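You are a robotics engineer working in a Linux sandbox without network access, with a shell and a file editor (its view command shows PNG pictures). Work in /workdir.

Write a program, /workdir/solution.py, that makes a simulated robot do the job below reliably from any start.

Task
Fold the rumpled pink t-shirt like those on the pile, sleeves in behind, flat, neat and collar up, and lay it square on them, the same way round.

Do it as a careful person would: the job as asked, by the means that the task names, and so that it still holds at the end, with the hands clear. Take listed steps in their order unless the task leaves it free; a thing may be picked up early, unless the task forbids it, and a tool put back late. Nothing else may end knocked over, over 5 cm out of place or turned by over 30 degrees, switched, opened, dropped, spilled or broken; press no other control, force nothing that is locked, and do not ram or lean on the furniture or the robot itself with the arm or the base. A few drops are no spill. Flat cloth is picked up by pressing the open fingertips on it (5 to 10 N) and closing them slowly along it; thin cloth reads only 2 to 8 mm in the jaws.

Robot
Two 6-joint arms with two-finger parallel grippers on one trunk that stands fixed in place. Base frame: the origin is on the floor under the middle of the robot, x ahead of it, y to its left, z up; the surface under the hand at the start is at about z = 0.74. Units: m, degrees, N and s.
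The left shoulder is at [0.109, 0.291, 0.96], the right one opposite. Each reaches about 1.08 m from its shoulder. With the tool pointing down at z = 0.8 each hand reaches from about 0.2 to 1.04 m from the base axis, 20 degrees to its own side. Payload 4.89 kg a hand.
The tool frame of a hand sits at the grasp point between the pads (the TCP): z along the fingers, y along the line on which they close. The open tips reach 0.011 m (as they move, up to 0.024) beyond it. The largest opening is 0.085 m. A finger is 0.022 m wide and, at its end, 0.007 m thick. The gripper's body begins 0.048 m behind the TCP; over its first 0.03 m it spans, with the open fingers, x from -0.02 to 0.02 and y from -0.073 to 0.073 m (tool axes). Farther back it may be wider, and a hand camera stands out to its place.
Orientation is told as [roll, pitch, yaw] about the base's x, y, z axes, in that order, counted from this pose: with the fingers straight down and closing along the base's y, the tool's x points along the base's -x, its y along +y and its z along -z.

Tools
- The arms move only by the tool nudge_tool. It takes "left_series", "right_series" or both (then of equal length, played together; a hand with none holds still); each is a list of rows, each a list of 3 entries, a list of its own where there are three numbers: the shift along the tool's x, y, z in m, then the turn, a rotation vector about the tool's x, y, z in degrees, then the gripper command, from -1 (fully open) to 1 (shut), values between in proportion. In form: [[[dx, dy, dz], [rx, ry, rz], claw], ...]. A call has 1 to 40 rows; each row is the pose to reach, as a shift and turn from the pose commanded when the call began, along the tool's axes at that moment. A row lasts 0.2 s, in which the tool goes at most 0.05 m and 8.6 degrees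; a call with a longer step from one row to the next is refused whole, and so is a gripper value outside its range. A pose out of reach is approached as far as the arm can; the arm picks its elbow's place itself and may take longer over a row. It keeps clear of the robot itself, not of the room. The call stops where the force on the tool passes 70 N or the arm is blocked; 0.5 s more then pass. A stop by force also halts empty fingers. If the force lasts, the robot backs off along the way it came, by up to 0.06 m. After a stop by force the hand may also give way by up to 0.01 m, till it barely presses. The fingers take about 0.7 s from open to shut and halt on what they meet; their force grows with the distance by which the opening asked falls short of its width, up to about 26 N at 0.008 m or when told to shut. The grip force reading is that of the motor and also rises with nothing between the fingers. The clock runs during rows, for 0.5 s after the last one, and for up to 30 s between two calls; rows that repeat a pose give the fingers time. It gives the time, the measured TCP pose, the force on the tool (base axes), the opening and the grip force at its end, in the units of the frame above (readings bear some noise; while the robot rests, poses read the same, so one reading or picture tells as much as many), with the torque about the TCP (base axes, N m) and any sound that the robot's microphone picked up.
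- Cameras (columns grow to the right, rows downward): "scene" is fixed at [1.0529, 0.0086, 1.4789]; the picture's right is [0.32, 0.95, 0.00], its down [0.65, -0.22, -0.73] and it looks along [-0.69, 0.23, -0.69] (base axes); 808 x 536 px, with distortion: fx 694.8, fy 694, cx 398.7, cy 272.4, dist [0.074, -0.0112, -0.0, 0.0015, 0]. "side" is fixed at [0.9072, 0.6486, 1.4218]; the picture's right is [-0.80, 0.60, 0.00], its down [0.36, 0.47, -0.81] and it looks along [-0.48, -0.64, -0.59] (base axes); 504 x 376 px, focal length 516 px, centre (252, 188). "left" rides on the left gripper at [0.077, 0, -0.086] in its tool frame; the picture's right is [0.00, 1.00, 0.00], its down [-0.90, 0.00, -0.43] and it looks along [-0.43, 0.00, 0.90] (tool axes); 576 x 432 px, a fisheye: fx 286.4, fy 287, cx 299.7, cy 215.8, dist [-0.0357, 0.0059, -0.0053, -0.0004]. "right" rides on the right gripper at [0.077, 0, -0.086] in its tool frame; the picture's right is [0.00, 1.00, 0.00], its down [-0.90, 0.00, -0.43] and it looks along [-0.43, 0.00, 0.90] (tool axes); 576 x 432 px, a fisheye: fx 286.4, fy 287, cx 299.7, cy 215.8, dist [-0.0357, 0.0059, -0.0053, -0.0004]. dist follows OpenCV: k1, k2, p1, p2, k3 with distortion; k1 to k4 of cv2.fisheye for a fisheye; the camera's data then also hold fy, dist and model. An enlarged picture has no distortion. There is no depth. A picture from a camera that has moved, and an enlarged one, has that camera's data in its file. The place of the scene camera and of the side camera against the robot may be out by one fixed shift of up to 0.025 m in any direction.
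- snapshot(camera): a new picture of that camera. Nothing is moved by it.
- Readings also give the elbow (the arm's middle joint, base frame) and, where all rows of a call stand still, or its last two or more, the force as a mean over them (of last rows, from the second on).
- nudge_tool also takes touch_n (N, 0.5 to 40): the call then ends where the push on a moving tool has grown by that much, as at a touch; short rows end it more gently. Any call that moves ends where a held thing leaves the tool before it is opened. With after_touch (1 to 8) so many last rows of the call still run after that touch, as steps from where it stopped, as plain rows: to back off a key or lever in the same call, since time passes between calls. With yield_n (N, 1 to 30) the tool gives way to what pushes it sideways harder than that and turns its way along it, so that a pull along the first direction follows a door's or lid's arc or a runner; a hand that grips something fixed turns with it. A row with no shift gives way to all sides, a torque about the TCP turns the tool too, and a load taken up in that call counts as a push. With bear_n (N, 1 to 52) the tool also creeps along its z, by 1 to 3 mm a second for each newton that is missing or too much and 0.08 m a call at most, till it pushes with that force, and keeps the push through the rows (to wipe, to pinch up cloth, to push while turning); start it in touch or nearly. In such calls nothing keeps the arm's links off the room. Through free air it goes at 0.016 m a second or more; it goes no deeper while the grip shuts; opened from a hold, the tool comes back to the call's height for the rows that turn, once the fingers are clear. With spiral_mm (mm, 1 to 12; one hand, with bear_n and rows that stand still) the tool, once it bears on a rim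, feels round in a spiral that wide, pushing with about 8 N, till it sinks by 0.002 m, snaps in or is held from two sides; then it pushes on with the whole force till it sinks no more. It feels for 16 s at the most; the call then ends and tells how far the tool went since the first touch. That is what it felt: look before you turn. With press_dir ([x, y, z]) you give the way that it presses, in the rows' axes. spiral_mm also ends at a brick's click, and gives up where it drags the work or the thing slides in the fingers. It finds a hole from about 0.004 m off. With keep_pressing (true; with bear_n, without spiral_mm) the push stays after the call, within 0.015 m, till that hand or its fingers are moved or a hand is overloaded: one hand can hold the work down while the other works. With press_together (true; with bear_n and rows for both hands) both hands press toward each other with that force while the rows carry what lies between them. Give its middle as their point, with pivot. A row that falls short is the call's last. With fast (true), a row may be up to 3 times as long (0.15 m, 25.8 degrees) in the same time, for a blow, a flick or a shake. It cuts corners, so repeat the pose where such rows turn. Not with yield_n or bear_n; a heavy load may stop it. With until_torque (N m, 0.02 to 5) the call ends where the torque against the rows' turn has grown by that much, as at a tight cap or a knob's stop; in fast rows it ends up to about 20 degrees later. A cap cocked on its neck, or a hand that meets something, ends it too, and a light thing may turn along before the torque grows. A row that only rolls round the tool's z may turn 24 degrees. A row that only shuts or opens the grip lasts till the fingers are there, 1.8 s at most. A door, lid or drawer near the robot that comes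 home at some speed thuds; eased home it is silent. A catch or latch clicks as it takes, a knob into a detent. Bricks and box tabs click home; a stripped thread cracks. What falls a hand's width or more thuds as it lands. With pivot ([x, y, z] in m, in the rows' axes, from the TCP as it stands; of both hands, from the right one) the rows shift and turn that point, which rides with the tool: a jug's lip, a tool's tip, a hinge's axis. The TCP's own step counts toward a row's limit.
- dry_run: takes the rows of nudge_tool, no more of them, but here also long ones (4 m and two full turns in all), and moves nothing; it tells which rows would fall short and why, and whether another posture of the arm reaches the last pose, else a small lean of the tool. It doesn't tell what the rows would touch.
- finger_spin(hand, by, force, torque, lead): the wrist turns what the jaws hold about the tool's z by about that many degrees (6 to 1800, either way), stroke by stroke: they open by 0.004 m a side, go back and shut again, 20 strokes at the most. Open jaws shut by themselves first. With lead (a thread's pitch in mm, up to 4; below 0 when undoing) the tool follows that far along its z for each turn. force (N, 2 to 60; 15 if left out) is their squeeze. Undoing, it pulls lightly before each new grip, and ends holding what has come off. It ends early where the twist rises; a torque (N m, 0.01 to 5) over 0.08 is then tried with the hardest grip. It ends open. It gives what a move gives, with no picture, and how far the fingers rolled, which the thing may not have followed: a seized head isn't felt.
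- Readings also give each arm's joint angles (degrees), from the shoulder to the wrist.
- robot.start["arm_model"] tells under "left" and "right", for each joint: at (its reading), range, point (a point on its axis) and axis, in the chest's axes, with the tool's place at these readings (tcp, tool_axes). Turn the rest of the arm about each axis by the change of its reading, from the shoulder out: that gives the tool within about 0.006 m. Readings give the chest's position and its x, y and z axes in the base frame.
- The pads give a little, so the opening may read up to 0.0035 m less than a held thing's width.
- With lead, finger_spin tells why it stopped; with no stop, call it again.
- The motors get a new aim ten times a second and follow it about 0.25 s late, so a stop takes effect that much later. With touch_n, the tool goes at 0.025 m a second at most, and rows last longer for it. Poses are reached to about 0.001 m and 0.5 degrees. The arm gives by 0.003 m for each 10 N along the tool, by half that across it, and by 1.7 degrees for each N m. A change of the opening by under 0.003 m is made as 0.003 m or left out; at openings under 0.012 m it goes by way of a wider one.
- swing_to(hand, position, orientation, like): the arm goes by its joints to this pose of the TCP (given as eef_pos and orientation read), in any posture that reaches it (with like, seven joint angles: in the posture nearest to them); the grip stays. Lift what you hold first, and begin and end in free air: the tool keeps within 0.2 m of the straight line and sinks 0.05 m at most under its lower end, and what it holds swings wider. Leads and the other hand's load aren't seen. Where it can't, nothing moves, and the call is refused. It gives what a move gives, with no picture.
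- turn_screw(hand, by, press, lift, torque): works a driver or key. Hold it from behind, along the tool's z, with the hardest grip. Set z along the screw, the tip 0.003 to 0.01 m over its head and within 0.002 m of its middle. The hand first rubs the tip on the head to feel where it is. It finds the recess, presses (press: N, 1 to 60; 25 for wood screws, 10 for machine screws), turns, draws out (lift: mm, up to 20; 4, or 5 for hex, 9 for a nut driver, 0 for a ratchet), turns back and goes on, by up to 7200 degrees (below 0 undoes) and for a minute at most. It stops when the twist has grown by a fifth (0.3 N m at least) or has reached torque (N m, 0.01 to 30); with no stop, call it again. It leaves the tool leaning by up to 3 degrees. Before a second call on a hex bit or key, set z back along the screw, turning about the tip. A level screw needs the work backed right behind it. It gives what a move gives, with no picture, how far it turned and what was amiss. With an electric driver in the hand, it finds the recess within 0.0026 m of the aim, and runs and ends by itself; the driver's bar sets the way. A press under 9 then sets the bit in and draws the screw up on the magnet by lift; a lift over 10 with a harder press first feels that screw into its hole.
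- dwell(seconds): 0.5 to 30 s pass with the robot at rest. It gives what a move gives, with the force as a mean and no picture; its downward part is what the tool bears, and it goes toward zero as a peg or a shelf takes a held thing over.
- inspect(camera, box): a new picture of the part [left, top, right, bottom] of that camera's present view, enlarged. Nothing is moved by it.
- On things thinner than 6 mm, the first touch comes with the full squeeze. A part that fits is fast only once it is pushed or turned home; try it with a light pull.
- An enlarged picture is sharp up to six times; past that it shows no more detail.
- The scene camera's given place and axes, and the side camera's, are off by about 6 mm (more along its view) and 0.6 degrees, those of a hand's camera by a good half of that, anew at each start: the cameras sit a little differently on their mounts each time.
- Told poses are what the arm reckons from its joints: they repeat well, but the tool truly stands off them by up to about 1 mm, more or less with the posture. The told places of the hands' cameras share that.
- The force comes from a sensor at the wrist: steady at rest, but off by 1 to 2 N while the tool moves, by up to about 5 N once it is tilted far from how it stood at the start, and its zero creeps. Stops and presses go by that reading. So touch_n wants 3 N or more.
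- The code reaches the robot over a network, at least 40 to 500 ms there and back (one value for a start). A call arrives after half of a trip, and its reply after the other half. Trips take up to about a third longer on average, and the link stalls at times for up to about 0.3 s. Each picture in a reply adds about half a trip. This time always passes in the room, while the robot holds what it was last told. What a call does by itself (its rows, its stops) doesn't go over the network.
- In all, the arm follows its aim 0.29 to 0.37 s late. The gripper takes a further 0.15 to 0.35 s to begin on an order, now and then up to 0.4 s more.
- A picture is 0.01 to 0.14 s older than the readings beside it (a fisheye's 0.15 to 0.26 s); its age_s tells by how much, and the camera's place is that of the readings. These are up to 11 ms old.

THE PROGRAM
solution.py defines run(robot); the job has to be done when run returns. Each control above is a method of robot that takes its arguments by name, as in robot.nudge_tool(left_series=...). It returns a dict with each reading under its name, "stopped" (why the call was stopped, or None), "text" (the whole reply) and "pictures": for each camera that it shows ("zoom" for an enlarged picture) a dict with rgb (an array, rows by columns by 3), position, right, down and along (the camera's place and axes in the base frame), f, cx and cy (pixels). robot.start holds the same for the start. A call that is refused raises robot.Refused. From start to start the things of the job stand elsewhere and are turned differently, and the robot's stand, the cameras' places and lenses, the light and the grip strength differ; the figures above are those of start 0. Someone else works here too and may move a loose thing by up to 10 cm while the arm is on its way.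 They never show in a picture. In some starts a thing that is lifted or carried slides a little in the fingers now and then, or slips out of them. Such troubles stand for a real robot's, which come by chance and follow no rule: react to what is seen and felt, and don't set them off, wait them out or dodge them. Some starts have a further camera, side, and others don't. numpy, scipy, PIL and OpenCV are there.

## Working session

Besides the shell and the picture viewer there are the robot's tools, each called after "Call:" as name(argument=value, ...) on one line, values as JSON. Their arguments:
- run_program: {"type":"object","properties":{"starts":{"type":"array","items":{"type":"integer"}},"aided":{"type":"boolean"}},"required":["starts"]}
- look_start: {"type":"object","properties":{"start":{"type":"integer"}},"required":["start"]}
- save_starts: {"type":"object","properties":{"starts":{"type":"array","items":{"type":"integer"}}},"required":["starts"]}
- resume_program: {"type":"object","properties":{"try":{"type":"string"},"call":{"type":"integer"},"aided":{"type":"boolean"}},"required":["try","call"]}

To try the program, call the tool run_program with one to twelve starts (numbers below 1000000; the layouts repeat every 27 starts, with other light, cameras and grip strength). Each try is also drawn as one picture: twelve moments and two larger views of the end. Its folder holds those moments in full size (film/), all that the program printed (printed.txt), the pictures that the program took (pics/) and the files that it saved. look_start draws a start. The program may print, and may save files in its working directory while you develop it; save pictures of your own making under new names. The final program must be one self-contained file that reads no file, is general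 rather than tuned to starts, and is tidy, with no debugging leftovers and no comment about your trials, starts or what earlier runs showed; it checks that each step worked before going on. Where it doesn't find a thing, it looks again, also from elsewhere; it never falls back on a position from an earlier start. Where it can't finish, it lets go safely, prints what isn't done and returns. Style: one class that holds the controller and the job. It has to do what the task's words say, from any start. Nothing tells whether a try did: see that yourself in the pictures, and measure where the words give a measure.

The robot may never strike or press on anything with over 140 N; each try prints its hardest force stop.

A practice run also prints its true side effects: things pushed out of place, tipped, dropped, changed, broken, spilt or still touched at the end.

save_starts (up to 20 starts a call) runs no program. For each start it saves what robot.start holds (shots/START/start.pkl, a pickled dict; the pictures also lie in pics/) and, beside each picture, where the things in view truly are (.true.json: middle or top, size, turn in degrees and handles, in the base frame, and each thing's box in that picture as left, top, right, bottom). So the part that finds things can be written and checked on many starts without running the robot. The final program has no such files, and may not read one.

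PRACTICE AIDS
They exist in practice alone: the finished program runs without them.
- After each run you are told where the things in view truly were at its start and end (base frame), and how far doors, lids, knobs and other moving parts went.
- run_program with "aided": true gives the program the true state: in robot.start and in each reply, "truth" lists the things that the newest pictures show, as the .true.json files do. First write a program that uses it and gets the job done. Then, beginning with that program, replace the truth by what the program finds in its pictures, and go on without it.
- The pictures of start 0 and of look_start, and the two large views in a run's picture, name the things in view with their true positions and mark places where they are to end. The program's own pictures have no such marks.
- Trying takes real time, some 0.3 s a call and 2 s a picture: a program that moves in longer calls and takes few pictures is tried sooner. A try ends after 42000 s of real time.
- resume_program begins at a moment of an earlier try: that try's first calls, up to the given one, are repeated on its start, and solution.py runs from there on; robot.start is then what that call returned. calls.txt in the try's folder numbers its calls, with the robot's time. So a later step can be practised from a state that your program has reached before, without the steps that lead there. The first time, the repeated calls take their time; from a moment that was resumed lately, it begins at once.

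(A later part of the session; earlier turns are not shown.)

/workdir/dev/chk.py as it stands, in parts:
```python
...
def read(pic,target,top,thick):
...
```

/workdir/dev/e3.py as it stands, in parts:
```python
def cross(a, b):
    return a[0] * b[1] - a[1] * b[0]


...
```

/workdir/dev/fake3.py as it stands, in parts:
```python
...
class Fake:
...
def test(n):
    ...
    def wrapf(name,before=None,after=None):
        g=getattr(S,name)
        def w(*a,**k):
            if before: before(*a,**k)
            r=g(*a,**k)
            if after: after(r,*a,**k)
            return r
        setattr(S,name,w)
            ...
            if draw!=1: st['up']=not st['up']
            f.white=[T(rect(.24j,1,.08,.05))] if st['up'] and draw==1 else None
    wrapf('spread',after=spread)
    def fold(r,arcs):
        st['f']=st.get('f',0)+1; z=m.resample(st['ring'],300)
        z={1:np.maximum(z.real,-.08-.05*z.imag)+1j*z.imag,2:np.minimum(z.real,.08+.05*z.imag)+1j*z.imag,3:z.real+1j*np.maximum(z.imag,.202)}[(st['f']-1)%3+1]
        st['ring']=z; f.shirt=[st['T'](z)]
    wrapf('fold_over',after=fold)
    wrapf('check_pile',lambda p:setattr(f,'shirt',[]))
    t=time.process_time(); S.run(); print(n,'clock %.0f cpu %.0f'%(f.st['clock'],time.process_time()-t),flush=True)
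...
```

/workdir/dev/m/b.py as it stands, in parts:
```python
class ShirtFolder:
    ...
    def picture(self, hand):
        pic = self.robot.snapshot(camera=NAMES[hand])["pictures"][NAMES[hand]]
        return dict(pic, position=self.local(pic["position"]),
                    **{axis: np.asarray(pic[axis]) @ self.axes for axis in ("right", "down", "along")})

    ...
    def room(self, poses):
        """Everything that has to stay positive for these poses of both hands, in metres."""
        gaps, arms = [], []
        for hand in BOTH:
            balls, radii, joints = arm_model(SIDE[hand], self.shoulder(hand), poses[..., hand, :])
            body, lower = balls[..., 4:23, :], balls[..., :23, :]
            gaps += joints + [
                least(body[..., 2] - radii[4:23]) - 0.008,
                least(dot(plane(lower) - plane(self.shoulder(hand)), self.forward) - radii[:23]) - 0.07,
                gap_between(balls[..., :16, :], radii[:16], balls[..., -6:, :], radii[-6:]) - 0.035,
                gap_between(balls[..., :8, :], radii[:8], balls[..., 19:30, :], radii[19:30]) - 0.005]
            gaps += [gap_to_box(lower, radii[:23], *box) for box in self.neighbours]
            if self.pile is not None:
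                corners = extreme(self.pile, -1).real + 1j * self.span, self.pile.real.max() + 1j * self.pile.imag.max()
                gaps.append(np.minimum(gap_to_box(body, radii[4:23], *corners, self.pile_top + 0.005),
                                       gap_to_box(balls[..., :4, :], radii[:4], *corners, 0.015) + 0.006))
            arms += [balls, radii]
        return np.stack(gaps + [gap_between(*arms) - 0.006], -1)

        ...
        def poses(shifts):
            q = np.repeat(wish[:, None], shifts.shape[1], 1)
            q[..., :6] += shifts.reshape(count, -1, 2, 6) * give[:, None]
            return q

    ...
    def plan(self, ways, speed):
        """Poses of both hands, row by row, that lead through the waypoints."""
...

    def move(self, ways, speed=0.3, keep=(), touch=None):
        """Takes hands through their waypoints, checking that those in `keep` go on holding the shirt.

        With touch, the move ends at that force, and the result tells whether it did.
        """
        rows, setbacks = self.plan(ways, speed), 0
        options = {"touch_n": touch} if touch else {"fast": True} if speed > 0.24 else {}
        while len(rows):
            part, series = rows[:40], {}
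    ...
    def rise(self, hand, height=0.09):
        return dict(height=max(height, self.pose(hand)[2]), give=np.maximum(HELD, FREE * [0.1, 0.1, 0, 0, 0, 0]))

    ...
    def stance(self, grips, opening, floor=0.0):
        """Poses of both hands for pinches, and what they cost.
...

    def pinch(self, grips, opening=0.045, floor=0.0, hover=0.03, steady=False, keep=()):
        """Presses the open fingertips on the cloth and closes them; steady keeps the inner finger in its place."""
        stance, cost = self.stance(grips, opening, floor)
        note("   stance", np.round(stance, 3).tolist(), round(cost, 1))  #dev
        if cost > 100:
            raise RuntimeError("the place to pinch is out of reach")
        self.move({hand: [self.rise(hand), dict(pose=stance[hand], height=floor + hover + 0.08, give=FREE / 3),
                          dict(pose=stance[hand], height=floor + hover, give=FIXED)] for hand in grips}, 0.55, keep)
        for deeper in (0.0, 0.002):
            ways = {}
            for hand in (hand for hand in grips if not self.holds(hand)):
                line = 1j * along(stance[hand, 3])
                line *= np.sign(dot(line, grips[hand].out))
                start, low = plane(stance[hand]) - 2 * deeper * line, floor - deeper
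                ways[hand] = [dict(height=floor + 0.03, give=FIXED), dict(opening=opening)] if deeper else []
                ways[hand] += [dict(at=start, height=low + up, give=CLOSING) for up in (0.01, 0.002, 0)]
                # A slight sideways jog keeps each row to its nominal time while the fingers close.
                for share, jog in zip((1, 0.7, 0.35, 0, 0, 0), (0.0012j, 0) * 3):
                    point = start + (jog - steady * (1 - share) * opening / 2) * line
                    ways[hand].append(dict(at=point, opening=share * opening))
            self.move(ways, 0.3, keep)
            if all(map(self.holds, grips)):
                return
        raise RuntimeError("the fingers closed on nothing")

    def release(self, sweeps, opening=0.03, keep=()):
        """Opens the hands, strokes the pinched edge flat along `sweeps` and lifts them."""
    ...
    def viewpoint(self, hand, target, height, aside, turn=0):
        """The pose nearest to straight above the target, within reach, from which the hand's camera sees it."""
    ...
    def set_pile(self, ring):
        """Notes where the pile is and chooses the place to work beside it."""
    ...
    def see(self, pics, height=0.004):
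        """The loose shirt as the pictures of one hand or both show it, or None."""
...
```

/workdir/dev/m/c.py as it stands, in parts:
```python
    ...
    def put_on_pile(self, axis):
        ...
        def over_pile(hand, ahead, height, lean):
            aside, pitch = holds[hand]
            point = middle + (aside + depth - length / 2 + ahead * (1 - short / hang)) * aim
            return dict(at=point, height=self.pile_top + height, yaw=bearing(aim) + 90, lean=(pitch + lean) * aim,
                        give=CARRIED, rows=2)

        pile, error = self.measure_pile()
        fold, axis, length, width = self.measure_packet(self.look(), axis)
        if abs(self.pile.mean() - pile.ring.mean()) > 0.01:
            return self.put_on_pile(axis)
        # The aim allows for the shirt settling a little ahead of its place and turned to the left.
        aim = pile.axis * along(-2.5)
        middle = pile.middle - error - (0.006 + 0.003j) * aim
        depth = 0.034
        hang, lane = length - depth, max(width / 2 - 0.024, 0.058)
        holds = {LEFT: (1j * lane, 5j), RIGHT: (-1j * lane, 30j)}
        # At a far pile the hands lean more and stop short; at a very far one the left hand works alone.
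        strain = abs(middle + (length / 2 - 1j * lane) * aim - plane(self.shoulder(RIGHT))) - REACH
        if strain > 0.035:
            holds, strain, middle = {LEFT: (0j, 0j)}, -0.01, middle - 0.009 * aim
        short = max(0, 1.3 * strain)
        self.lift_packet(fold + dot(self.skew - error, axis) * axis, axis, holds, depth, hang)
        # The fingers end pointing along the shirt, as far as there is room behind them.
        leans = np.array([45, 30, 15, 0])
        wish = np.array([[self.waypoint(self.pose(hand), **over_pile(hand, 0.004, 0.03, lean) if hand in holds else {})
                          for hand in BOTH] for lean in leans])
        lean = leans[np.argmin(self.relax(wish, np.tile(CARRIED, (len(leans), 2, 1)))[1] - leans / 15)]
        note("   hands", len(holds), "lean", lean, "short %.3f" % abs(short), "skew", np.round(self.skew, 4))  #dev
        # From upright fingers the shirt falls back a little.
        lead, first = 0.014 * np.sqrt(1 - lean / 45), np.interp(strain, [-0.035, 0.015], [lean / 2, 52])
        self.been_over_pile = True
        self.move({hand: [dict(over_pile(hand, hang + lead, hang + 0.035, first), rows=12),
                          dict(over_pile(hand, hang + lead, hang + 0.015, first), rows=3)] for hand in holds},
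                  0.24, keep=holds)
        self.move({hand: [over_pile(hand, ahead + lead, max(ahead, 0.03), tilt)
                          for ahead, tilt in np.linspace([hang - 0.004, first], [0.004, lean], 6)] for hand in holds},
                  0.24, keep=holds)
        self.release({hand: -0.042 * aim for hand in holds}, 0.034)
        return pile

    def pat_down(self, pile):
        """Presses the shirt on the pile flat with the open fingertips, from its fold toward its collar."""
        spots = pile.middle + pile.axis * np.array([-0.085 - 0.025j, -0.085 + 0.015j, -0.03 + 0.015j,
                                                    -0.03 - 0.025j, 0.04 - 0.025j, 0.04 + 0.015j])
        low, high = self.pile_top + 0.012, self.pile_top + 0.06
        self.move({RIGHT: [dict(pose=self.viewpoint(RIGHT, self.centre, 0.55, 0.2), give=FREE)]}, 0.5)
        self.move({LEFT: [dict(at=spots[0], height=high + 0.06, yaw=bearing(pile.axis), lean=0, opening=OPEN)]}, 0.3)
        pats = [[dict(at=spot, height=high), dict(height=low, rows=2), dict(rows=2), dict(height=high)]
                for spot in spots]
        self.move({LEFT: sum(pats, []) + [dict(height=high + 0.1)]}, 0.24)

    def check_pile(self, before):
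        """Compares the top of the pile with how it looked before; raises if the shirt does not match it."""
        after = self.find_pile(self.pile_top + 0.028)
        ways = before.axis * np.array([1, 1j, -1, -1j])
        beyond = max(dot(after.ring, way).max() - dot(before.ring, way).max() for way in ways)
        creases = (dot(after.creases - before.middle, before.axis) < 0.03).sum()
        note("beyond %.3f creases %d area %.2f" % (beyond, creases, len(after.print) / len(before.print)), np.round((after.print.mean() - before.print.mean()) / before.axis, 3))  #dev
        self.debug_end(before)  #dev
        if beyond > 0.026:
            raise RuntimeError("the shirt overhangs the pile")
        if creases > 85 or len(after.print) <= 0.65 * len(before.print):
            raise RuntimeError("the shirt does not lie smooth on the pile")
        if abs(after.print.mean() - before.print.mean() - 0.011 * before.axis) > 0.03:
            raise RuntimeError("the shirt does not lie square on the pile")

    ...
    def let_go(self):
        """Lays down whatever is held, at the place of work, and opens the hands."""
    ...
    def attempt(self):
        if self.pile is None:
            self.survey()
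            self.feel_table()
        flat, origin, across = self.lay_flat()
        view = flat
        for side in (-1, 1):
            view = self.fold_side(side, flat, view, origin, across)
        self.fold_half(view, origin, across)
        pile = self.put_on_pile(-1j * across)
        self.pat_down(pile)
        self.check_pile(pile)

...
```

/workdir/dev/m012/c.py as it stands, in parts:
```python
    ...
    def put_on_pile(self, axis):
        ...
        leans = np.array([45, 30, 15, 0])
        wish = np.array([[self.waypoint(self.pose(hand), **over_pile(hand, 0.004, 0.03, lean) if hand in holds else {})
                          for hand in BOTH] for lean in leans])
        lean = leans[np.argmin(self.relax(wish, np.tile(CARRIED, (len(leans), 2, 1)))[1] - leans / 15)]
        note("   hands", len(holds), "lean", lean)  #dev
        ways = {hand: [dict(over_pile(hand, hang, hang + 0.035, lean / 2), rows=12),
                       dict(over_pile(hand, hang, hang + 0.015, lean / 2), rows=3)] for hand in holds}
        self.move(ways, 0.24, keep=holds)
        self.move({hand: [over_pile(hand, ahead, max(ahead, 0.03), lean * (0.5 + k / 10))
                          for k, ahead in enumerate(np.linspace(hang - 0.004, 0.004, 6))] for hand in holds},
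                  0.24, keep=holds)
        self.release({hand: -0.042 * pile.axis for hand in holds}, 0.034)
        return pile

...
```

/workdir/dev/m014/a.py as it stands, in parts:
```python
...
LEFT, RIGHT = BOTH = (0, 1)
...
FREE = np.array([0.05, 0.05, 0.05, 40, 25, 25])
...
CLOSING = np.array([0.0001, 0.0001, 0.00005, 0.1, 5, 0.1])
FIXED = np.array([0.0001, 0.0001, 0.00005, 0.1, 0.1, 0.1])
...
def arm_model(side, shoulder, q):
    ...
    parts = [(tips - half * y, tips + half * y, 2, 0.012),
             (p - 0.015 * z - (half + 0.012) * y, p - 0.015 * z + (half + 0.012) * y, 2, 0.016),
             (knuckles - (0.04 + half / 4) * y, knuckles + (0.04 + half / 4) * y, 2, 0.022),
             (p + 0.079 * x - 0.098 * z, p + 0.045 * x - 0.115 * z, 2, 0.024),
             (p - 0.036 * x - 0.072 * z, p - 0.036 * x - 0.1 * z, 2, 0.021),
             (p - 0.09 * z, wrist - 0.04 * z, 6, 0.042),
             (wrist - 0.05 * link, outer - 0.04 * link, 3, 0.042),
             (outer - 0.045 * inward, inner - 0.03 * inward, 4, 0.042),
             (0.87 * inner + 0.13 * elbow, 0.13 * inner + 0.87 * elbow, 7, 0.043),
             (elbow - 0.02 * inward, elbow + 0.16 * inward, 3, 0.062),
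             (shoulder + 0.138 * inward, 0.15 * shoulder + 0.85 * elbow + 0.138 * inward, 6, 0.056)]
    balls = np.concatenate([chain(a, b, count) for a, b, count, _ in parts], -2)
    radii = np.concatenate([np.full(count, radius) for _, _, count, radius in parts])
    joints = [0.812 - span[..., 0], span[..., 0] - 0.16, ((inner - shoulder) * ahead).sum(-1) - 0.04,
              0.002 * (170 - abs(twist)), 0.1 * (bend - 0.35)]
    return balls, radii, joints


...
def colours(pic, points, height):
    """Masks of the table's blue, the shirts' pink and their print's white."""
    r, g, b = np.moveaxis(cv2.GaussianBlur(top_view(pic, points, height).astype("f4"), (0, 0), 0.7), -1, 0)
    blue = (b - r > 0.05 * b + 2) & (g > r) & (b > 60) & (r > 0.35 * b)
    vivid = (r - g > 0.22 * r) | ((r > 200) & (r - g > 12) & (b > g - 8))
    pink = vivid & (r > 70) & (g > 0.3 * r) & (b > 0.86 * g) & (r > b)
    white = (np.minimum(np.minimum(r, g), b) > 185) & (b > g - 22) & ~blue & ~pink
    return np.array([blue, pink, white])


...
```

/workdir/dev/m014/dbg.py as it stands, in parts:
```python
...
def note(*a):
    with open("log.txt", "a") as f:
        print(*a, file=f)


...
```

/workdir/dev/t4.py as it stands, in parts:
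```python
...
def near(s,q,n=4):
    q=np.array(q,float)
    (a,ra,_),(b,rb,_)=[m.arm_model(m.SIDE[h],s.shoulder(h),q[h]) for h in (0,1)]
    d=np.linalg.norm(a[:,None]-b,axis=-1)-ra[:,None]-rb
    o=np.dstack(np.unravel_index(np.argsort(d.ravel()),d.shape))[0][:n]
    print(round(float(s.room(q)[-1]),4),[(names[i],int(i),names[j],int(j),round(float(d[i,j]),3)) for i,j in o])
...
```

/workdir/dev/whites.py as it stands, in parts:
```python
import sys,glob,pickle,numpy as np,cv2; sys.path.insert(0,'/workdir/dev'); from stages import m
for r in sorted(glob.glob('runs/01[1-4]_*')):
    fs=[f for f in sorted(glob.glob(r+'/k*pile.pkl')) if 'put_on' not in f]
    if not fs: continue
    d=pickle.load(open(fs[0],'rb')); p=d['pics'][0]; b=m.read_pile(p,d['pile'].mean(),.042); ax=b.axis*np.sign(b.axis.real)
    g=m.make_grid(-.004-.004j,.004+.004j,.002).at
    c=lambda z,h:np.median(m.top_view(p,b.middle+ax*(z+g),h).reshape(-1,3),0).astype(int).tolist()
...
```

```bash
cd /workdir && grep -n -B4 -A3 'FAILED\|TEXT' runs/014_start135016/log.txt | cut -c1-260 | head -60; cat dev/t7.py; cat dev/t4.py; cat dev/devs.py
```

```text
71-look/search            t=125.8 r=3762 n=7 | 0.173 0.455 0.446 14 -4 0 F-1 w85.1 | 0.337 0.101 0.443 31 -5 0 F-0 w85.1 dev[0, 0, 0, 3] room 0.008#21  
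72-  keep k06_lift_by_hem None 
73-   stance [[0.337, 0.458, 0.0, -52.548, -7.34, 1.608, 0.042], [0.042, 0.474, -0.0, 16.362, 26.679, -1.083, 0.042]] 3.7
74-take_edge/pinch        t=129.5 r=3776 n=8 | 0.311 0.457 0.156 -45 -3 4 F1 w41.6 | 0.085 0.415 0.160 24 29 4 F-1 w42.2 dev[3, 5, 5, 9] room -0.001#24 off 0.149 
75:      TEXT left hand out of reach, approached as far as the arm can: row 7 (row 7: the arm would meet the other arm; short by 0.047 m and 9.0 degrees)
76:      TEXT right hand out of reach, approached as far as the arm can: row 7 (row 7: the arm would meet the other arm; short by 0.095 m and 11.0 degrees)
77-take_edge/pinch        t=131.0 r=3780 n=4 | 0.311 0.457 0.156 -45 -3 4 F0 w46.9 | 0.085 0.415 0.160 24 29 4 F-1 w47.2 off 0.149 
78:      TEXT left hand out of reach, approached as far as the arm can: row 1 (row 1: the arm would meet the other arm; short by 0.011 m and 3.0 degrees)
79:      TEXT right hand out of reach, approached as far as the arm can: row 1 (row 1: the arm would meet the other arm; short by 0.03 m and 4.0 degrees)
80:FAILED an arm did not get through: it fell short
81-lay_flat/let_go        t=132.5 r=3784 n=3 | 0.311 0.458 0.200 -46 12 -1 F-0 w46.9 | 0.085 0.415 0.200 41 36 29 F-2 w47.2 dev[1, 1, 14, 25] room -0.006#24  
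82-look/search            t=134.4 r=3789 n=5 | 0.171 0.457 0.448 14 -4 0 F0 w85.1 | 0.336 0.101 0.445 30 -6 0 F0 w85.1 dev[0, 0, 0, 0] room 0.032#0  
83-  keep k07_lay_flat None 
import sys,re,glob; sys.path.insert(0,'/workdir/dev'); from t4 import *
for f in sorted(glob.glob('runs/01[234]_*/log.txt')):
    L=open(f).read().split('\n')
    for k,l in enumerate(L):
        if l.startswith('table'):
            v=[float(x) for x in re.findall(r'-?\d+\.?\d*',l)[:4]]; s=S(complex(v[0],v[1])); s.axes=m.Rotation.from_euler('z',v[3],degrees=True).as_matrix()
        p=l.split('|')
        if len(p)==3 and ('would meet' in L[k+1] or 'put_on_pile/release' in l):
            q=np.array([[float(x) for x in t.split()[:6]]+[float(t.split()[7][1:])/1000] for t in p[1:]])
            if s.room(q)[-1]>.02: continue
            print('*' if 'would meet' in L[k+1] else ' ',f[5:-8],p[0][:12],np.round(q[:,3:6]).astype(int).ravel().tolist(),end=' '); near(s,q,3)
import sys,importlib.util,numpy as np,pickle,types
sp=importlib.util.spec_from_file_location('sol','/workdir/solution.py'); m=importlib.util.module_from_spec(sp); sp.loader.exec_module(m)
names=['tip']*2+['fing']*2+['knuck']*2+['cam']*2+['back']*2+['body']*6+['link']*3+['outer']*4+['fore']*7+['elbow']*3+['upper']*6
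def S(o):
    s=m.ShirtFolder(types.SimpleNamespace(start={'chest position':[0,0,.96]})); s.origin=np.array([o.real,o.imag,.74]); return s
def near(s,q,n=4):
    q=np.array(q,float)
    (a,ra,_),(b,rb,_)=[m.arm_model(m.SIDE[h],s.shoulder(h),q[h]) for h in (0,1)]
    d=np.linalg.norm(a[:,None]-b,axis=-1)-ra[:,None]-rb
    o=np.dstack(np.unravel_index(np.argsort(d.ravel()),d.shape))[0][:n]
    print(round(float(s.room(q)[-1]),4),[(names[i],int(i),names[j],int(j),round(float(d[i,j]),3)) for i,j in o])
if __name__=='__main__':
    s=S(.44-.184j)
    near(s,[[0.438,0.318,0.001,-45.266,2.137,-5.174,0.046],[0.438,0.212,0.001,46.447,7.227,5.029,0.046]])
    near(s,[[0.422,0.302,0.001,-45.266,2.137,-5.174,0.0],[0.422,0.228,0.001,46.447,7.227,5.029,0.0]])
    s=S(.492-.132j)
    near(s,[[0.408,0.423,0.125,1,0,-1,.038],[0.113,0.496,0.109,14,15,3,.038]])
    near(s,[[0.411,0.422,0.121,1,1,-2,.038],[0.111,0.496,0.113,13,15,3,.038]])
    near(s,[[0.410,0.423,0.161,1,3,-2,.04],[0.111,0.495,0.119,13,15,3,.04]])
    near(s,[[0.410,0.423,0.161,1,3,-2,.04],[0.111,0.495,0.14,14,15,4,.04]])
    near(s,[[0.414, 0.42, 0.0, 1.38, 0.416, -0.265, 0.038], [0.113, 0.498, -0.0, 12.242, 13.657, 0.917, 0.038]])
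    near(s,[[0.41, 0.42, 0.0, 2.062, -0.163, -0.028, 0.038], [0.121, 0.476, 0.0, 21.584, 10.164, 0.438, 0.038]])
import sys,re
for d in sys.argv[1:]:
    out=[]
    for l in open(d+'/log.txt'):
        m=re.search(r'dev\[(\d+), (\d+), (\d+), (\d+)\] room (\S+)#(\d+)',l)
        if m:
            a=list(map(int,m.groups()[:4])); r=float(m.group(5)); w=l.split()[0]
            if ('look' in w or 'search' in w or '_end' in w or 'survey' in w or 'touch' in w or 'feel' in w or 'find_pile' in w or 'check' in w) and r>-.002: continue
            if max(a[:2])>(45 if 'string' in w or 'pinch' in w else 8) or max(a[2:])>40 or r<-.001: out.append('%s %s %s#%s'%(w[-16:],a,m.group(5),m.group(6)))
        if 'FAILED' in l or ('hands' in l and 'short 0.000' not in l): out.append(l.strip())
    print(d.split('/')[-1],'; '.join(out))
```

```bash
cd /workdir && python3 - <<'E'
def sub(f,a,b):
    s=open(f).read(); assert s.count(a)==1,(f,a,s.count(a)); open(f,'w').write(s.replace(a,b))
A,B,C='dev/m/a.py','dev/m/b.py','dev/m/c.py'
sub(A,"""    vivid = (r - g""","""    if blue.any():
        # In cold light the print is bluish too, but lighter and paler than the table.
        blue &= (r < 1.35 * np.median(r[blue])) | (r < 1.12 * b * np.median(r[blue] / b[blue]))
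    vivid = (r - g""")
sub(A,"0.138 * inward, 6, 0.056)]","0.138 * inward, 6, 0.081)]")
sub(B,"radii[-6:]) - 0.035,","radii[-6:]) - 0.01,")
sub(B,"""    def move(self, ways, speed=0.3""","""    def clearance(self, ways, speed):
        \"\"\"The least room on the way through these waypoints.\"\"\"
        try:
            return self.room(self.plan(ways, speed)).min()
        except RuntimeError:
            return -np.inf

    def move(self, ways, speed=0.3""")
sub(B,"""        self.move({hand: [self.rise(hand), dict(pose=stance[hand], height=floor + hover + 0.08, give=FREE / 3),
                          dict(pose=stance[hand], height=floor + hover, give=FIXED)] for hand in grips}, 0.55, keep)
""","""        self.approach({hand: stance[hand] for hand in grips}, floor + hover, keep)
""")
sub(B,"""    def pinch(self, grips""","""    def approach(self, poses, height, keep):
        \"\"\"Brings hands over these poses, one after the other where their ways would cross.\"\"\"
        def ways(late):
            return {hand: [self.rise(hand)] + [dict(give=FREE)] * (hand == late)
                    + [dict(pose=pose, height=height + 0.08, give=FREE / 3), dict(pose=pose, height=height, give=FIXED)]
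                    for hand, pose in poses.items()}

        late = None
        if len(poses) == 2 and self.clearance(ways(None), 0.55) < 0.004:
            late = max((None, *BOTH), key=lambda hand: self.clearance(ways(hand), 0.55) + 0.002 * (hand is None))
            note("   late", late, [round(self.clearance(ways(hand), 0.55), 4) for hand in (None, *BOTH)])  #dev
        self.move(ways(late), 0.55, keep)

    def pinch(self, grips""")
E
./mk.sh; export OMP_NUM_THREADS=1 OPENBLAS_NUM_THREADS=1; python3 dev/whites.py | awk '{print $1,$2}' | tr '\n' ';'; grep -n -B3 -A1 'FAILED' runs/013_start28/log.txt | cut -c1-250 | head -20; grep -n '^table' runs/013_start28/log.txt runs/014_start135016/log.txt; grep -n -B3 'would meet' runs/013_start28/log.txt | cut -c1-220 | head
```

```text
011_start0 1294;011_start1 1241;011_start11 1383;011_start14 1086;011_start16 1307;011_start2 1318;011_start21 1236;011_start22 1251;011_start24 1080;011_start4 1284;011_start5 1039;012_start0 1348;012_start1 1227;012_start11 1370;012_start14 1165;012_start2 1443;012_start21 1338;012_start22 1101;012_start24 1082;012_start3 1227;012_start4 1261;012_start5 980;013_start1 1322;013_start11 1347;013_start15 1805;013_start16 1367;013_start18 1040;013_start21 1372;013_start23 1142;013_start25 1166;013_start28 1224;013_start4 1510;013_start8 1359;014_start1081 1200;014_start12172 1330;014_start135016 1126;014_start2083 1339;014_start269973 1170;014_start27003 1215;014_start3336 977;014_start540008 1354;014_start5411 1466;014_start63320 1188;014_start810050 1346;014_start9009 984;99-      TEXT left hand out of reach, approached as far as the arm can: row 7 (row 7: the arm would meet the other arm; short by 0.015 m and 1.0 degrees)
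100-fold_side/pinch        t=175.3 r=4001 n=4 | 0.411 0.422 0.121 1 1 -2 F0 w37.8 | 0.111 0.496 0.113 13 15 3 F-0 w38.4 off 0.091 
101-      TEXT left hand out of reach, approached as far as the arm can: row 2 (row 2: the arm would meet the other arm; short by 0.003 m and 0.0 degrees)
102:FAILED an arm did not get through: it fell short 
103-run/let_go             t=177.2 r=4005 n=3 | 0.410 0.423 0.161 1 3 -2 F0 w40.6 | 0.111 0.495 0.119 13 15 3 F-0 w41.3 dev[1, 0, 22, 11] room 0.004#24 off 0.081 
runs/013_start28/log.txt:3:table [ 0.492 -0.132  0.74 ] 0.0 heap (0.215+0.368j) pile (0.159+0.7j) span 0.600 near 0.012 mid 0.260
runs/014_start135016/log.txt:3:table [ 0.252 -0.084  0.74 ] -45.0 heap (0.201+0.345j) pile (0.162+0.628j) span 0.520 near 0.012 mid 0.260
96-   side -1 [0.074, 0.078, 0.079, 0.08, 0.081, 0.082, 0.084, 0.087, 0.091, 0.092]
97-   stance [[0.414, 0.42, 0.0, 1.38, 0.416, -0.265, 0.038], [0.113, 0.498, -0.0, 12.242, 13.657, 0.917, 0.038]] 1.5
98-fold_side/pinch        t=173.3 r=3996 n=8 | 0.408 0.423 0.125 1 0 -1 F0 w37.8 | 0.113 0.496 0.109 14 15 3 F-0 w38.4 dev[1, 2, 1, 2] room 0.005#24 off 0.095 
99:      TEXT left hand out of reach, approached as far as the arm can: row 7 (row 7: the arm would meet the other arm; short by 0.015 m and 1.0 degrees)
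100-fold_side/pinch        t=175.3 r=4001 n=4 | 0.411 0.422 0.121 1 1 -2 F0 w37.8 | 0.111 0.496 0.113 13 15 3 F-0 w38.4 off 0.091 
101:      TEXT left hand out of reach, approached as far as the arm can: row 2 (row 2: the arm would meet the other arm; short by 0.003 m and 0.0 degrees)
102-FAILED an arm did not get through: it fell short 
103-run/let_go             t=177.2 r=4005 n=3 | 0.410 0.423 0.161 1 3 -2 F0 w40.6 | 0.111 0.495 0.119 13 15 3 F-0 w41.3 dev[1, 0, 22, 11] room 0.004#24 off 0.081 
104:      TEXT right hand out of reach, approached as far as the arm can: row 2 (row 2: the arm would meet the other arm; short by 0.037 m and 1.0 degrees)
105-run/let_go             t=178.3 r=4008 n=4 | 0.410 0.423 0.161 1 3 -2 F0 w40.6 | 0.111 0.496 0.140 14 15 4 F-1 w41.3 off 0.060 
```

```bash
cd /workdir && export OMP_NUM_THREADS=1 OPENBLAS_NUM_THREADS=1; sed -n 94,95p runs/013_start28/log.txt | cut -c1-200; cat > dev/t8.py <<'E'
import sys,os,time; sys.path.insert(0,'/workdir/dev'); from t4 import *
os.makedirs('/tmp/t8',exist_ok=True); os.chdir('/tmp/t8'); open('log.txt','w')
def case(o,turn,pile,start,st):
    s=S(o); s.axes=m.Rotation.from_euler('z',turn,degrees=True).as_matrix()
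    s.set_pile(pile+np.array([.114+.095j,.114-.095j,-.114-.095j,-.114+.095j]))
    start=np.array(start,float); s.pose=lambda h:start[h].copy(); st=np.array(st)
    def mv(ways,speed,keep):
        r=s.plan(ways,speed); rr=s.room(r); print(np.round(rr.min(-1),3).tolist(),rr.argmin(-1).tolist()); k=rr[:,-1].argmin(); print(np.round(r[k],3).tolist()); near(s,r[k])
    s.move=mv; print('stance room',s.room(st).min().round(4)); near(s,st); t=time.process_time(); s.approach({0:st[0],1:st[1]},.03,()); print(time.process_time()-t)
case(.252-.084j,-45,.162+.628j,[[0.173,0.455,0.446,14,-4,0,.085],[0.337,0.101,0.443,31,-5,0,.085]],[[0.337, 0.458, 0.0, -52.548, -7.34, 1.608, 0.042], [0.042, 0.474, -0.0, 16.362, 26.679, -1.083, 0.042]])
case(.492-.132j,0,.159+.7j,[[0.16,0.47,0.446,-8,-4,0,.085],[0.12,0.06,0.443,8,-5,0,.085]],[[0.414, 0.42, 0.0, 1.38, 0.416, -0.265, 0.038], [0.113, 0.498, -0.0, 12.242, 13.657, 0.917, 0.038]])
print(open('log.txt').read())
E
python3 dev/t8.py
```

```text
look/search            t=169.4 r=3983 n=5 | 0.267 0.456 0.443 -8 -6 0 F0 w85.1 | 0.218 0.059 0.453 8 0 0 F-0 w85.1 dev[0, 0, 0, 0] room 0.022#12  
  keep k09_fold_side 0.73 [[0.437, 0.418, 0.012], [0.43, 0.26, 0.012], [0.119, 0.27, 0.024], [0.109, 0.498, 0.01], [0.022, 0.259, 0.002]]
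stance room 0.0092
0.0092 [('fore', 28, 'body', 15, 0.015), ('fore', 27, 'body', 15, 0.025), ('fore', 29, 'body', 15, 0.027), ('elbow', 30, 'body', 15, 0.033)]
[0.034, 0.045, 0.054, 0.042, 0.04, 0.007, 0.009, -0.002] [0, 0, 0, 24, 24, 24, 24, 24]
[[0.337, 0.458, 0.03, -52.56, -7.324, 1.688, 0.042], [0.042, 0.474, 0.03, 16.346, 26.824, -1.117, 0.042]]
-0.0019 [('fore', 28, 'body', 15, 0.004), ('fore', 29, 'body', 15, 0.016), ('fore', 27, 'body', 15, 0.017), ('elbow', 30, 'body', 15, 0.022)]
2.1911388620000003
stance room 0.0109
0.0117 [('fore', 27, 'body', 15, 0.018), ('fore', 28, 'body', 15, 0.021), ('fore', 26, 'body', 15, 0.036), ('fore', 27, 'body', 14, 0.038)]
[0.065, 0.065, 0.065, 0.065, 0.058, 0.046, 0.009, 0.004] [16, 16, 16, 16, 24, 12, 24, 24]
[[0.414, 0.42, 0.03, 1.38, 0.429, -0.28, 0.038], [0.113, 0.498, 0.03, 12.253, 13.667, 0.945, 0.038]]
0.0044 [('fore', 27, 'body', 15, 0.011), ('fore', 28, 'body', 15, 0.013), ('fore', 27, 'body', 14, 0.029), ('fore', 26, 'body', 15, 0.031)]
0.23458893400000003
   late None [-0.0019, -0.0019, -0.0656]
```

```bash
cd /workdir && export OMP_NUM_THREADS=1 OPENBLAS_NUM_THREADS=1; python3 dev/t7.py 2>&1 | cut -c1-250; python3 dev/t4.py
```

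```text
  012_start0 put_on_pile/ [108, 18, -45, 92, 31, -45] 0.0114 [('cam', 6, 'fing', 2, 0.017), ('cam', 6, 'back', 8, 0.022), ('upper', 35, 'body', 15, 0.026)]
  012_start14 put_on_pile/ [102, 14, -44, 92, 32, -53] 0.0124 [('cam', 6, 'back', 8, 0.018), ('cam', 6, 'fing', 2, 0.025), ('cam', 6, 'knuck', 4, 0.028)]
  012_start2 put_on_pile/ [102, 18, -48, 88, 32, -49] 0.01 [('cam', 6, 'fing', 2, 0.016), ('cam', 6, 'back', 8, 0.019), ('cam', 6, 'tip', 0, 0.026)]
  012_start22 put_on_pile/ [93, 22, 20, 100, 35, 0] 0.0118 [('cam', 6, 'back', 8, 0.018), ('upper', 33, 'knuck', 5, 0.022), ('cam', 6, 'knuck', 4, 0.023)]
* 012_start3 lift_by_hem/ [33, -2, -22, 128, -3, -3] 0.0152 [('cam', 6, 'elbow', 31, 0.021), ('cam', 6, 'elbow', 32, 0.022), ('cam', 7, 'elbow', 32, 0.041)]
  012_start3 put_on_pile/ [72, 20, 29, 77, 32, -1] 0.0127 [('cam', 6, 'back', 8, 0.019), ('cam', 6, 'knuck', 4, 0.03), ('cam', 6, 'body', 10, 0.032)]
  012_start5 put_on_pile/ [98, 24, 11, 99, 33, -8] 0.0156 [('cam', 6, 'fing', 2, 0.022), ('cam', 6, 'knuck', 4, 0.023), ('cam', 6, 'back', 8, 0.027)]
  013_start15 put_on_pile/ [95, 13, -37, 87, 32, -56] 0.011 [('cam', 6, 'back', 8, 0.017), ('cam', 6, 'fing', 2, 0.017), ('cam', 6, 'knuck', 4, 0.017)]
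  013_start15 put_on_pile/ [94, 11, -36, 92, 35, -57] 0.0123 [('cam', 6, 'knuck', 4, 0.018), ('cam', 6, 'back', 8, 0.019), ('cam', 6, 'fing', 2, 0.022)]
  013_start16 put_on_pile/ [94, 6, -46, 96, 32, -45] 0.0142 [('cam', 6, 'back', 8, 0.02), ('cam', 6, 'back', 9, 0.036), ('cam', 6, 'body', 10, 0.039)]
  013_start21 put_on_pile/ [94, 3, -46, 98, 31, -44] 0.0158 [('cam', 6, 'back', 8, 0.022), ('cam', 6, 'back', 9, 0.035), ('cam', 6, 'body', 10, 0.041)]
  013_start23 put_on_pile/ [100, 13, -39, 91, 32, -55] 0.0137 [('cam', 6, 'back', 8, 0.02), ('cam', 6, 'fing', 2, 0.024), ('cam', 6, 'knuck', 4, 0.024)]
  013_start25 put_on_pile/ [99, 18, 0, 96, 34, -27] 0.0115 [('cam', 6, 'fing', 2, 0.018), ('cam', 6, 'knuck', 4, 0.023), ('cam', 6, 'tip', 0, 0.032)]
* 013_start28 fold_side/pi [1, 0, -1, 14, 15, 3] 0.0076 [('upper', 38, 'link', 18, 0.014), ('fore', 27, 'body', 15, 0.017), ('fore', 28, 'body', 15, 0.018)]
* 013_start28 fold_side/pi [1, 1, -2, 13, 15, 3] 0.0049 [('upper', 38, 'link', 18, 0.011), ('fore', 27, 'body', 15, 0.017), ('fore', 28, 'body', 15, 0.017)]
* 013_start28 run/let_go   [1, 3, -2, 13, 15, 3] 0.0152 [('fore', 27, 'body', 15, 0.022), ('upper', 38, 'link', 18, 0.025), ('fore', 28, 'body', 15, 0.028)]
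* 013_start28 run/let_go   [1, 3, -2, 14, 15, 4] 0.0099 [('upper', 38, 'link', 18, 0.016), ('fore', 27, 'body', 15, 0.021), ('upper', 38, 'link', 17, 0.024)]
  013_start4 put_on_pile/ [96, 13, -38, 93, 36, -57] 0.0099 [('cam', 6, 'back', 8, 0.016), ('cam', 6, 'fing', 2, 0.018), ('cam', 6, 'knuck', 4, 0.018)]
  013_start4 put_on_pile/ [96, 9, -41, 98, 37, -54] 0.0121 [('cam', 6, 'back', 8, 0.018), ('cam', 6, 'body', 10, 0.033), ('cam', 6, 'knuck', 4, 0.035)]
  013_start8 put_on_pile/ [101, 9, -36, 99, 36, -46] 0.0111 [('cam', 6, 'back', 8, 0.017), ('cam', 6, 'body', 10, 0.032), ('cam', 6, 'knuck', 4, 0.034)]
  014_start12172 put_on_pile/ [90, 17, 19, 98, 37, -2] 0.0103 [('upper', 33, 'knuck', 5, 0.017), ('cam', 6, 'back', 8, 0.018), ('cam', 6, 'knuck', 4, 0.026)]
* 014_start135016 take_edge/pi [-45, -3, 4, 24, 29, 4] -0.0066 [('fore', 27, 'body', 15, -0.0), ('fore', 28, 'body', 15, 0.006), ('fore', 27, 'body', 14, 0.012)]
* 014_start135016 take_edge/pi [-45, -3, 4, 24, 29, 4] -0.0066 [('fore', 27, 'body', 15, -0.0), ('fore', 28, 'body', 15, 0.006), ('fore', 27, 'body', 14, 0.012)]
  014_start135016 put_on_pile/ [92, 5, -46, 95, 32, -45] 0.0117 [('cam', 6, 'back', 8, 0.018), ('cam', 6, 'back', 9, 0.033), ('cam', 6, 'body', 10, 0.037)]
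  014_start2083 put_on_pile/ [96, 12, -36, 93, 35, -58] 0.0104 [('cam', 6, 'knuck', 4, 0.016), ('cam', 6, 'back', 8, 0.017), ('cam', 6, 'fing', 2, 0.019)]
* 014_start269973 put_on_pile/ [97, 11, -30, 91, 33, -56] -0.0052 [('upper', 33, 'body', 15, 0.001), ('upper', 34, 'body', 15, 0.004), ('cam', 6, 'knuck', 4, 0.019)]
* 014_start269973 put_on_pile/ [96, 11, -29, 91, 33, -56] -0.005 [('upper', 33, 'body', 15, 0.001), ('upper', 34, 'body', 15, 0.005), ('upper', 33, 'link', 16, 0.018)]
* 014_start269973 put_on_pile/ [95, 10, -30, 92, 33, -57] -0.0049 [('upper', 33, 'body', 15, 0.001), ('upper', 34, 'body', 15, 0.006), ('cam', 6, 'knuck', 4, 0.017)]
* 014_start269973 put_on_pile/ [95, 10, -30, 92, 33, -57] -0.0044 [('upper', 33, 'body', 15, 0.002), ('upper', 34, 'body', 15, 0.007), ('upper', 33, 'link', 16, 0.02)]
  014_start27003 put_on_pile/ [71, 13, 25, 73, 33, -8] 0.0106 [('cam', 6, 'back', 8, 0.017), ('cam', 6, 'knuck', 4, 0.018), ('cam', 6, 'body', 10, 0.025)]
  014_start3336 put_on_pile/ [94, 11, -36, 91, 37, -56] 0.013 [('cam', 6, 'back', 8, 0.019), ('cam', 6, 'knuck', 4, 0.02), ('cam', 6, 'fing', 2, 0.023)]
  014_start540008 put_on_pile/ [103, 11, -38, 96, 34, -46] 0.0104 [('cam', 6, 'back', 8, 0.016), ('cam', 6, 'body', 10, 0.031), ('cam', 6, 'fing', 2, 0.031)]
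  014_start63320 put_on_pile/ [93, 16, 10, 98, 35, -11] 0.0137 [('cam', 6, 'back', 8, 0.02), ('cam', 6, 'knuck', 4, 0.02), ('cam', 6, 'fing', 2, 0.026)]
  014_start810050 put_on_pile/ [97, 14, -38, 89, 32, -57] 0.01 [('cam', 6, 'back', 8, 0.016), ('cam', 6, 'knuck', 4, 0.016), ('cam', 6, 'fing', 2, 0.016)]
  014_start9009 put_on_pile/ [95, 8, 3, 103, 36, -24] 0.0181 [('cam', 6, 'knuck', 4, 0.024), ('cam', 6, 'back', 8, 0.026), ('cam', 6, 'fing', 2, 0.032)]
0.012 [('knuck', 4, 'knuck', 5, 0.018), ('fing', 2, 'fing', 3, 0.034), ('back', 8, 'back', 8, 0.036), ('knuck', 4, 'fing', 3, 0.038)]
-0.0113 [('knuck', 4, 'knuck', 5, -0.005), ('back', 8, 'back', 8, 0.005), ('back', 9, 'back', 9, 0.012), ('back', 9, 'back', 8, 0.013)]
0.0076 [('upper', 38, 'link', 18, 0.014), ('fore', 27, 'body', 15, 0.017), ('fore', 28, 'body', 15, 0.018), ('upper', 38, 'link', 17, 0.021)]
0.0049 [('upper', 38, 'link', 18, 0.011), ('fore', 27, 'body', 15, 0.017), ('fore', 28, 'body', 15, 0.017), ('upper', 38, 'link', 17, 0.018)]
0.0151 [('fore', 27, 'body', 15, 0.022), ('upper', 38, 'link', 18, 0.025), ('fore', 28, 'body', 15, 0.028), ('upper', 38, 'link', 17, 0.032)]
0.0103 [('upper', 38, 'link', 18, 0.016), ('fore', 27, 'body', 15, 0.021), ('upper', 38, 'link', 17, 0.024), ('elbow', 32, 'link', 17, 0.025)]
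0.0117 [('fore', 27, 'body', 15, 0.018), ('fore', 28, 'body', 15, 0.021), ('fore', 26, 'body', 15, 0.036), ('fore', 27, 'body', 14, 0.038)]
0.0228 [('fore', 27, 'body', 15, 0.029), ('fore', 26, 'body', 15, 0.035), ('fore', 28, 'body', 15, 0.042), ('fore', 26, 'body', 14, 0.047)]
```

```bash
cd /workdir && python3 - <<'E'
def sub(f,a,b):
    s=open(f).read(); assert s.count(a)==1,(f,a,s.count(a)); open(f,'w').write(s.replace(a,b))
A,B,C='dev/m/a.py','dev/m/b.py','dev/m/c.py'
sub(A,"0.13 * inner + 0.87 * elbow, 7, 0.043)","0.13 * inner + 0.87 * elbow, 7, 0.055)")
sub(B,"radii[19:30]) - 0.005]","radii[19:30])]")
sub(B,"""    def clearance(self, ways, speed):
        \"\"\"The least room on the way through these waypoints.\"\"\"
        try:
            return self.room(self.plan(ways, speed)).min()
        except RuntimeError:
            return -np.inf
""","""    def crowding(self, ways, speed):
        \"\"\"How close the arms come to each other on the way through these waypoints; 0 if they stay well apart.\"\"\"
        try:
            return np.maximum(0.015 - self.room(self.plan(ways, speed))[:, -1], 0).sum()
        except RuntimeError:
            return np.inf
""")
sub(B,"""        if len(poses) == 2 and self.clearance(ways(None), 0.55) < 0.004:
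            late = max((None, *BOTH), key=lambda hand: self.clearance(ways(hand), 0.55) + 0.002 * (hand is None))
            note("   late", late, [round(self.clearance(ways(hand), 0.55), 4) for hand in (None, *BOTH)])  #dev
""","""        if len(poses) == 2 and self.crowding(ways(None), 0.55) > 0.005:
            late = min((None, *BOTH), key=lambda hand: self.crowding(ways(hand), 0.55) + 0.003 * (hand is not None))
            note("   late", late, [round(self.crowding(ways(hand), 0.55), 4) for hand in (None, *BOTH)])  #dev
""")
E
./mk.sh; export OMP_NUM_THREADS=1 OPENBLAS_NUM_THREADS=1
sed -i 's/    s.move=mv; print/    st=s.relax(st[None],np.array([[np.r_[m.PINCH[:3],25,m.PINCH[4:]]]*2])); print("cost",st[1]); st=st[0][0]; print(np.round(st,3).tolist())\n    s.move=mv; print/' dev/t8.py; python3 dev/t8.py
```

```text
cost [0.05057398]
[[0.337, 0.458, 0.0, -53.059, -7.627, 1.658, 0.042], [0.042, 0.474, -0.0, 13.859, 30.12, -1.134, 0.042]]
stance room 0.0128
0.0128 [('fore', 28, 'body', 15, 0.019), ('fore', 29, 'body', 15, 0.025), ('fore', 27, 'body', 15, 0.032), ('fore', 25, 'outer', 22, 0.035)]
[0.032, 0.032, 0.032, 0.032, 0.032, 0.032, 0.032, 0.044, 0.049, 0.049, 0.033, 0.001] [0, 0, 0, 0, 0, 0, 0, 0, 0, 0, 24, 24]
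[[0.337, 0.458, 0.03, -53.062, -7.631, 1.677, 0.042], [0.042, 0.474, 0.03, 13.847, 30.156, -1.153, 0.042]]
0.0012 [('fore', 28, 'body', 15, 0.007), ('fore', 29, 'body', 15, 0.012), ('elbow', 30, 'body', 15, 0.023), ('fore', 27, 'body', 15, 0.024)]
0.7282817529999999
cost [0.05019673]
[[0.414, 0.42, 0.0, 1.328, 1.111, -0.473, 0.038], [0.113, 0.498, -0.0, 14.395, 16.933, 1.175, 0.038]]
stance room 0.0128
0.0128 [('fore', 28, 'body', 15, 0.02), ('fore', 27, 'body', 15, 0.021), ('fore', 29, 'body', 15, 0.037), ('fore', 27, 'body', 14, 0.038)]
[0.065, 0.065, 0.065, 0.065, 0.045, 0.043, 0.014, 0.017, 0.019, 0.021, 0.022, 0.004] [16, 4, 4, 16, 24, 24, 12, 12, 12, 12, 12, 24]
[[0.414, 0.42, 0.03, 1.328, 1.113, -0.477, 0.038], [0.113, 0.498, 0.03, 14.397, 16.937, 1.181, 0.038]]
0.0044 [('fore', 28, 'body', 15, 0.011), ('fore', 27, 'body', 15, 0.013), ('fore', 29, 'body', 15, 0.029), ('fore', 27, 'body', 14, 0.029)]
0.7636731749999999
   late 0 [0.0287, 0.0138, inf]
   late 0 [0.0165, 0.0106, 0.0245]
```

```bash
cd /workdir && python3 - <<'E'
def sub(f,a,b):
    s=open(f).read(); assert s.count(a)==1,(f,a,s.count(a)); open(f,'w').write(s.replace(a,b))
A,B,C='dev/m/a.py','dev/m/b.py','dev/m/c.py'
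sub(B,"""            return {hand: [self.rise(hand)] + [dict(give=FREE)] * (hand == late)
                    + [dict(pose=pose, height=height + 0.08, give=FREE / 3), dict(pose=pose, height=height, give=FIXED)]
                    for hand, pose in poses.items()}
""","""            return {hand: [self.rise(hand), *[dict(give=FREE)] * (hand == late),
                           dict(pose=pose, height=height + 0.08, give=FREE / 3), dict(height=height, give=CLOSING)]
                    for hand, pose in poses.items()}
""")
sub(C,"(0.006 + 0.003j) * aim\n","(0.003 + 0.003j) * aim\n")
sub(C,"""            holds, strain, middle = {LEFT: (0j, 0j)}, -0.01, middle - 0.009 * aim
""","""            holds, strain, aim = {LEFT: (0j, 0j)}, -0.01, pile.axis
            middle = pile.middle - error - 0.007 * aim
""")
sub(C,"""        # From upright fingers the shirt falls back a little.
        lead, first = 0.014 * np.sqrt(1 - lean / 45), np.interp(strain, [-0.035, 0.015], [lean / 2, 52])
""","""        first = np.interp(strain, [-0.035, 0.015], [lean / 2, 52])
""")
sub(C,"""        self.move({hand: [dict(over_pile(hand, hang + lead, hang + 0.035, first), rows=12),
                          dict(over_pile(hand, hang + lead, hang + 0.015, first), rows=3)] for hand in holds},
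                  0.24, keep=holds)
""","""        self.move({hand: [dict(over_pile(hand, hang, hang + 0.035, first), rows=12),
                          dict(over_pile(hand, hang, hang + 0.015, first), rows=3)] for hand in holds},
                  0.24, keep=holds)
""")
sub(C,"over_pile(hand, ahead + lead, max","over_pile(hand, ahead, max")
sub(C,"""        self.release({hand: -0.042 * aim for hand in holds}, 0.034)
        return pile
""","""        try:
            self.release({hand: -0.042 * aim for hand in holds}, 0.034)
        except RuntimeError:
            self.let_go()
        return pile

    def check_table(self):
        \"\"\"Takes the right hand back over the place of work; raises if the shirt still lies there.\"\"\"
        self.move({RIGHT: [dict(pose=self.viewpoint(RIGHT, self.centre, 0.55, 0.2), give=FREE)]}, 0.5)
        view = self.see({RIGHT: self.picture(RIGHT)})
        if view and view.area > 0.02:
            raise RuntimeError("the shirt is not on the pile")
""")
sub(C,"""        self.move({RIGHT: [dict(pose=self.viewpoint(RIGHT, self.centre, 0.55, 0.2), give=FREE)]}, 0.5)
        self.move({LEFT: [dict(at=spots[0]""","""        self.move({LEFT: [dict(at=spots[0]""")
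sub(C,"""        self.pat_down(pile)
""","""        self.check_table()
        with suppress(RuntimeError):
            self.pat_down(pile)
""")
sub(C,"len(after.print) <= 0.65","len(after.print) < 0.65")
sub(C,"        if abs(after.print.mean() - before.print.mean() - 0.011","        if len(before.print) > 200 and abs(after.print.mean() - before.print.mean() - 0.011")
sub(C,"len(after.print) / len(before.print))","len(after.print) / max(1, len(before.print)))")
s=open('dev/fake3.py').read().replace("wrapf('check_pile',","wrapf('check_table',").replace("lambda p:setattr(f,'shirt',[])","lambda:setattr(f,'shirt',[])"); open('dev/fake3.py','w').write(s)
E
grep -n "def waypoint" -A14 dev/m/b.py | head -5; ./mk.sh; export OMP_NUM_THREADS=1 OPENBLAS_NUM_THREADS=1; python3 dev/t8.py | cut -c1-200
```

```text
108:    def waypoint(last, at=None, height=None, yaw=None, lean=None, opening=None, pose=None, **_):
109-        """The pose that follows `last`; lean is the way the fingers point, as long as their angle from upright."""
110-        q = np.array(last if pose is None else pose, float)
111-        tilt = complex(q[4], q[5]) * along(q[3]) if lean is None else lean
112-        if at is not None:
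cost [0.05057398]
[[0.337, 0.458, 0.0, -53.059, -7.627, 1.658, 0.042], [0.042, 0.474, -0.0, 13.859, 30.12, -1.134, 0.042]]
stance room 0.0128
0.0128 [('fore', 28, 'body', 15, 0.019), ('fore', 29, 'body', 15, 0.025), ('fore', 27, 'body', 15, 0.032), ('fore', 25, 'outer', 22, 0.035)]
[0.032, 0.032, 0.032, 0.032, 0.032, 0.032, 0.031, 0.043, 0.048, 0.046, 0.033, 0.008] [0, 0, 0, 0, 0, 0, 0, 0, 0, 0, 24, 24]
[[0.337, 0.458, 0.03, -53.059, -7.746, 1.659, 0.042], [0.042, 0.474, 0.03, 13.859, 31.965, -1.135, 0.042]]
0.0078 [('fore', 28, 'body', 15, 0.015), ('fore', 29, 'body', 15, 0.016), ('elbow', 30, 'body', 15, 0.024), ('fore', 28, 'link', 16, 0.031)]
0.7565182300000001
cost [0.05019673]
[[0.414, 0.42, 0.0, 1.328, 1.111, -0.473, 0.038], [0.113, 0.498, -0.0, 14.395, 16.933, 1.175, 0.038]]
stance room 0.0128
0.0128 [('fore', 28, 'body', 15, 0.02), ('fore', 27, 'body', 15, 0.021), ('fore', 29, 'body', 15, 0.037), ('fore', 27, 'body', 14, 0.038)]
[0.065, 0.065, 0.065, 0.065, 0.046, 0.044, 0.014, 0.017, 0.02, 0.022, 0.024, 0.008] [16, 4, 4, 16, 24, 24, 12, 12, 12, 12, 12, 24]
[[0.414, 0.42, 0.03, 1.328, 1.665, -0.473, 0.038], [0.113, 0.498, 0.03, 14.396, 18.167, 1.176, 0.038]]
0.008 [('fore', 28, 'body', 15, 0.014), ('fore', 27, 'body', 15, 0.018), ('fore', 29, 'body', 15, 0.031), ('elbow', 31, 'body', 15, 0.031)]
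0.5588034849999999
   late 0 [0.0159, 0.0072, inf]
   late 0 [0.0126, 0.007, 0.0207]
```

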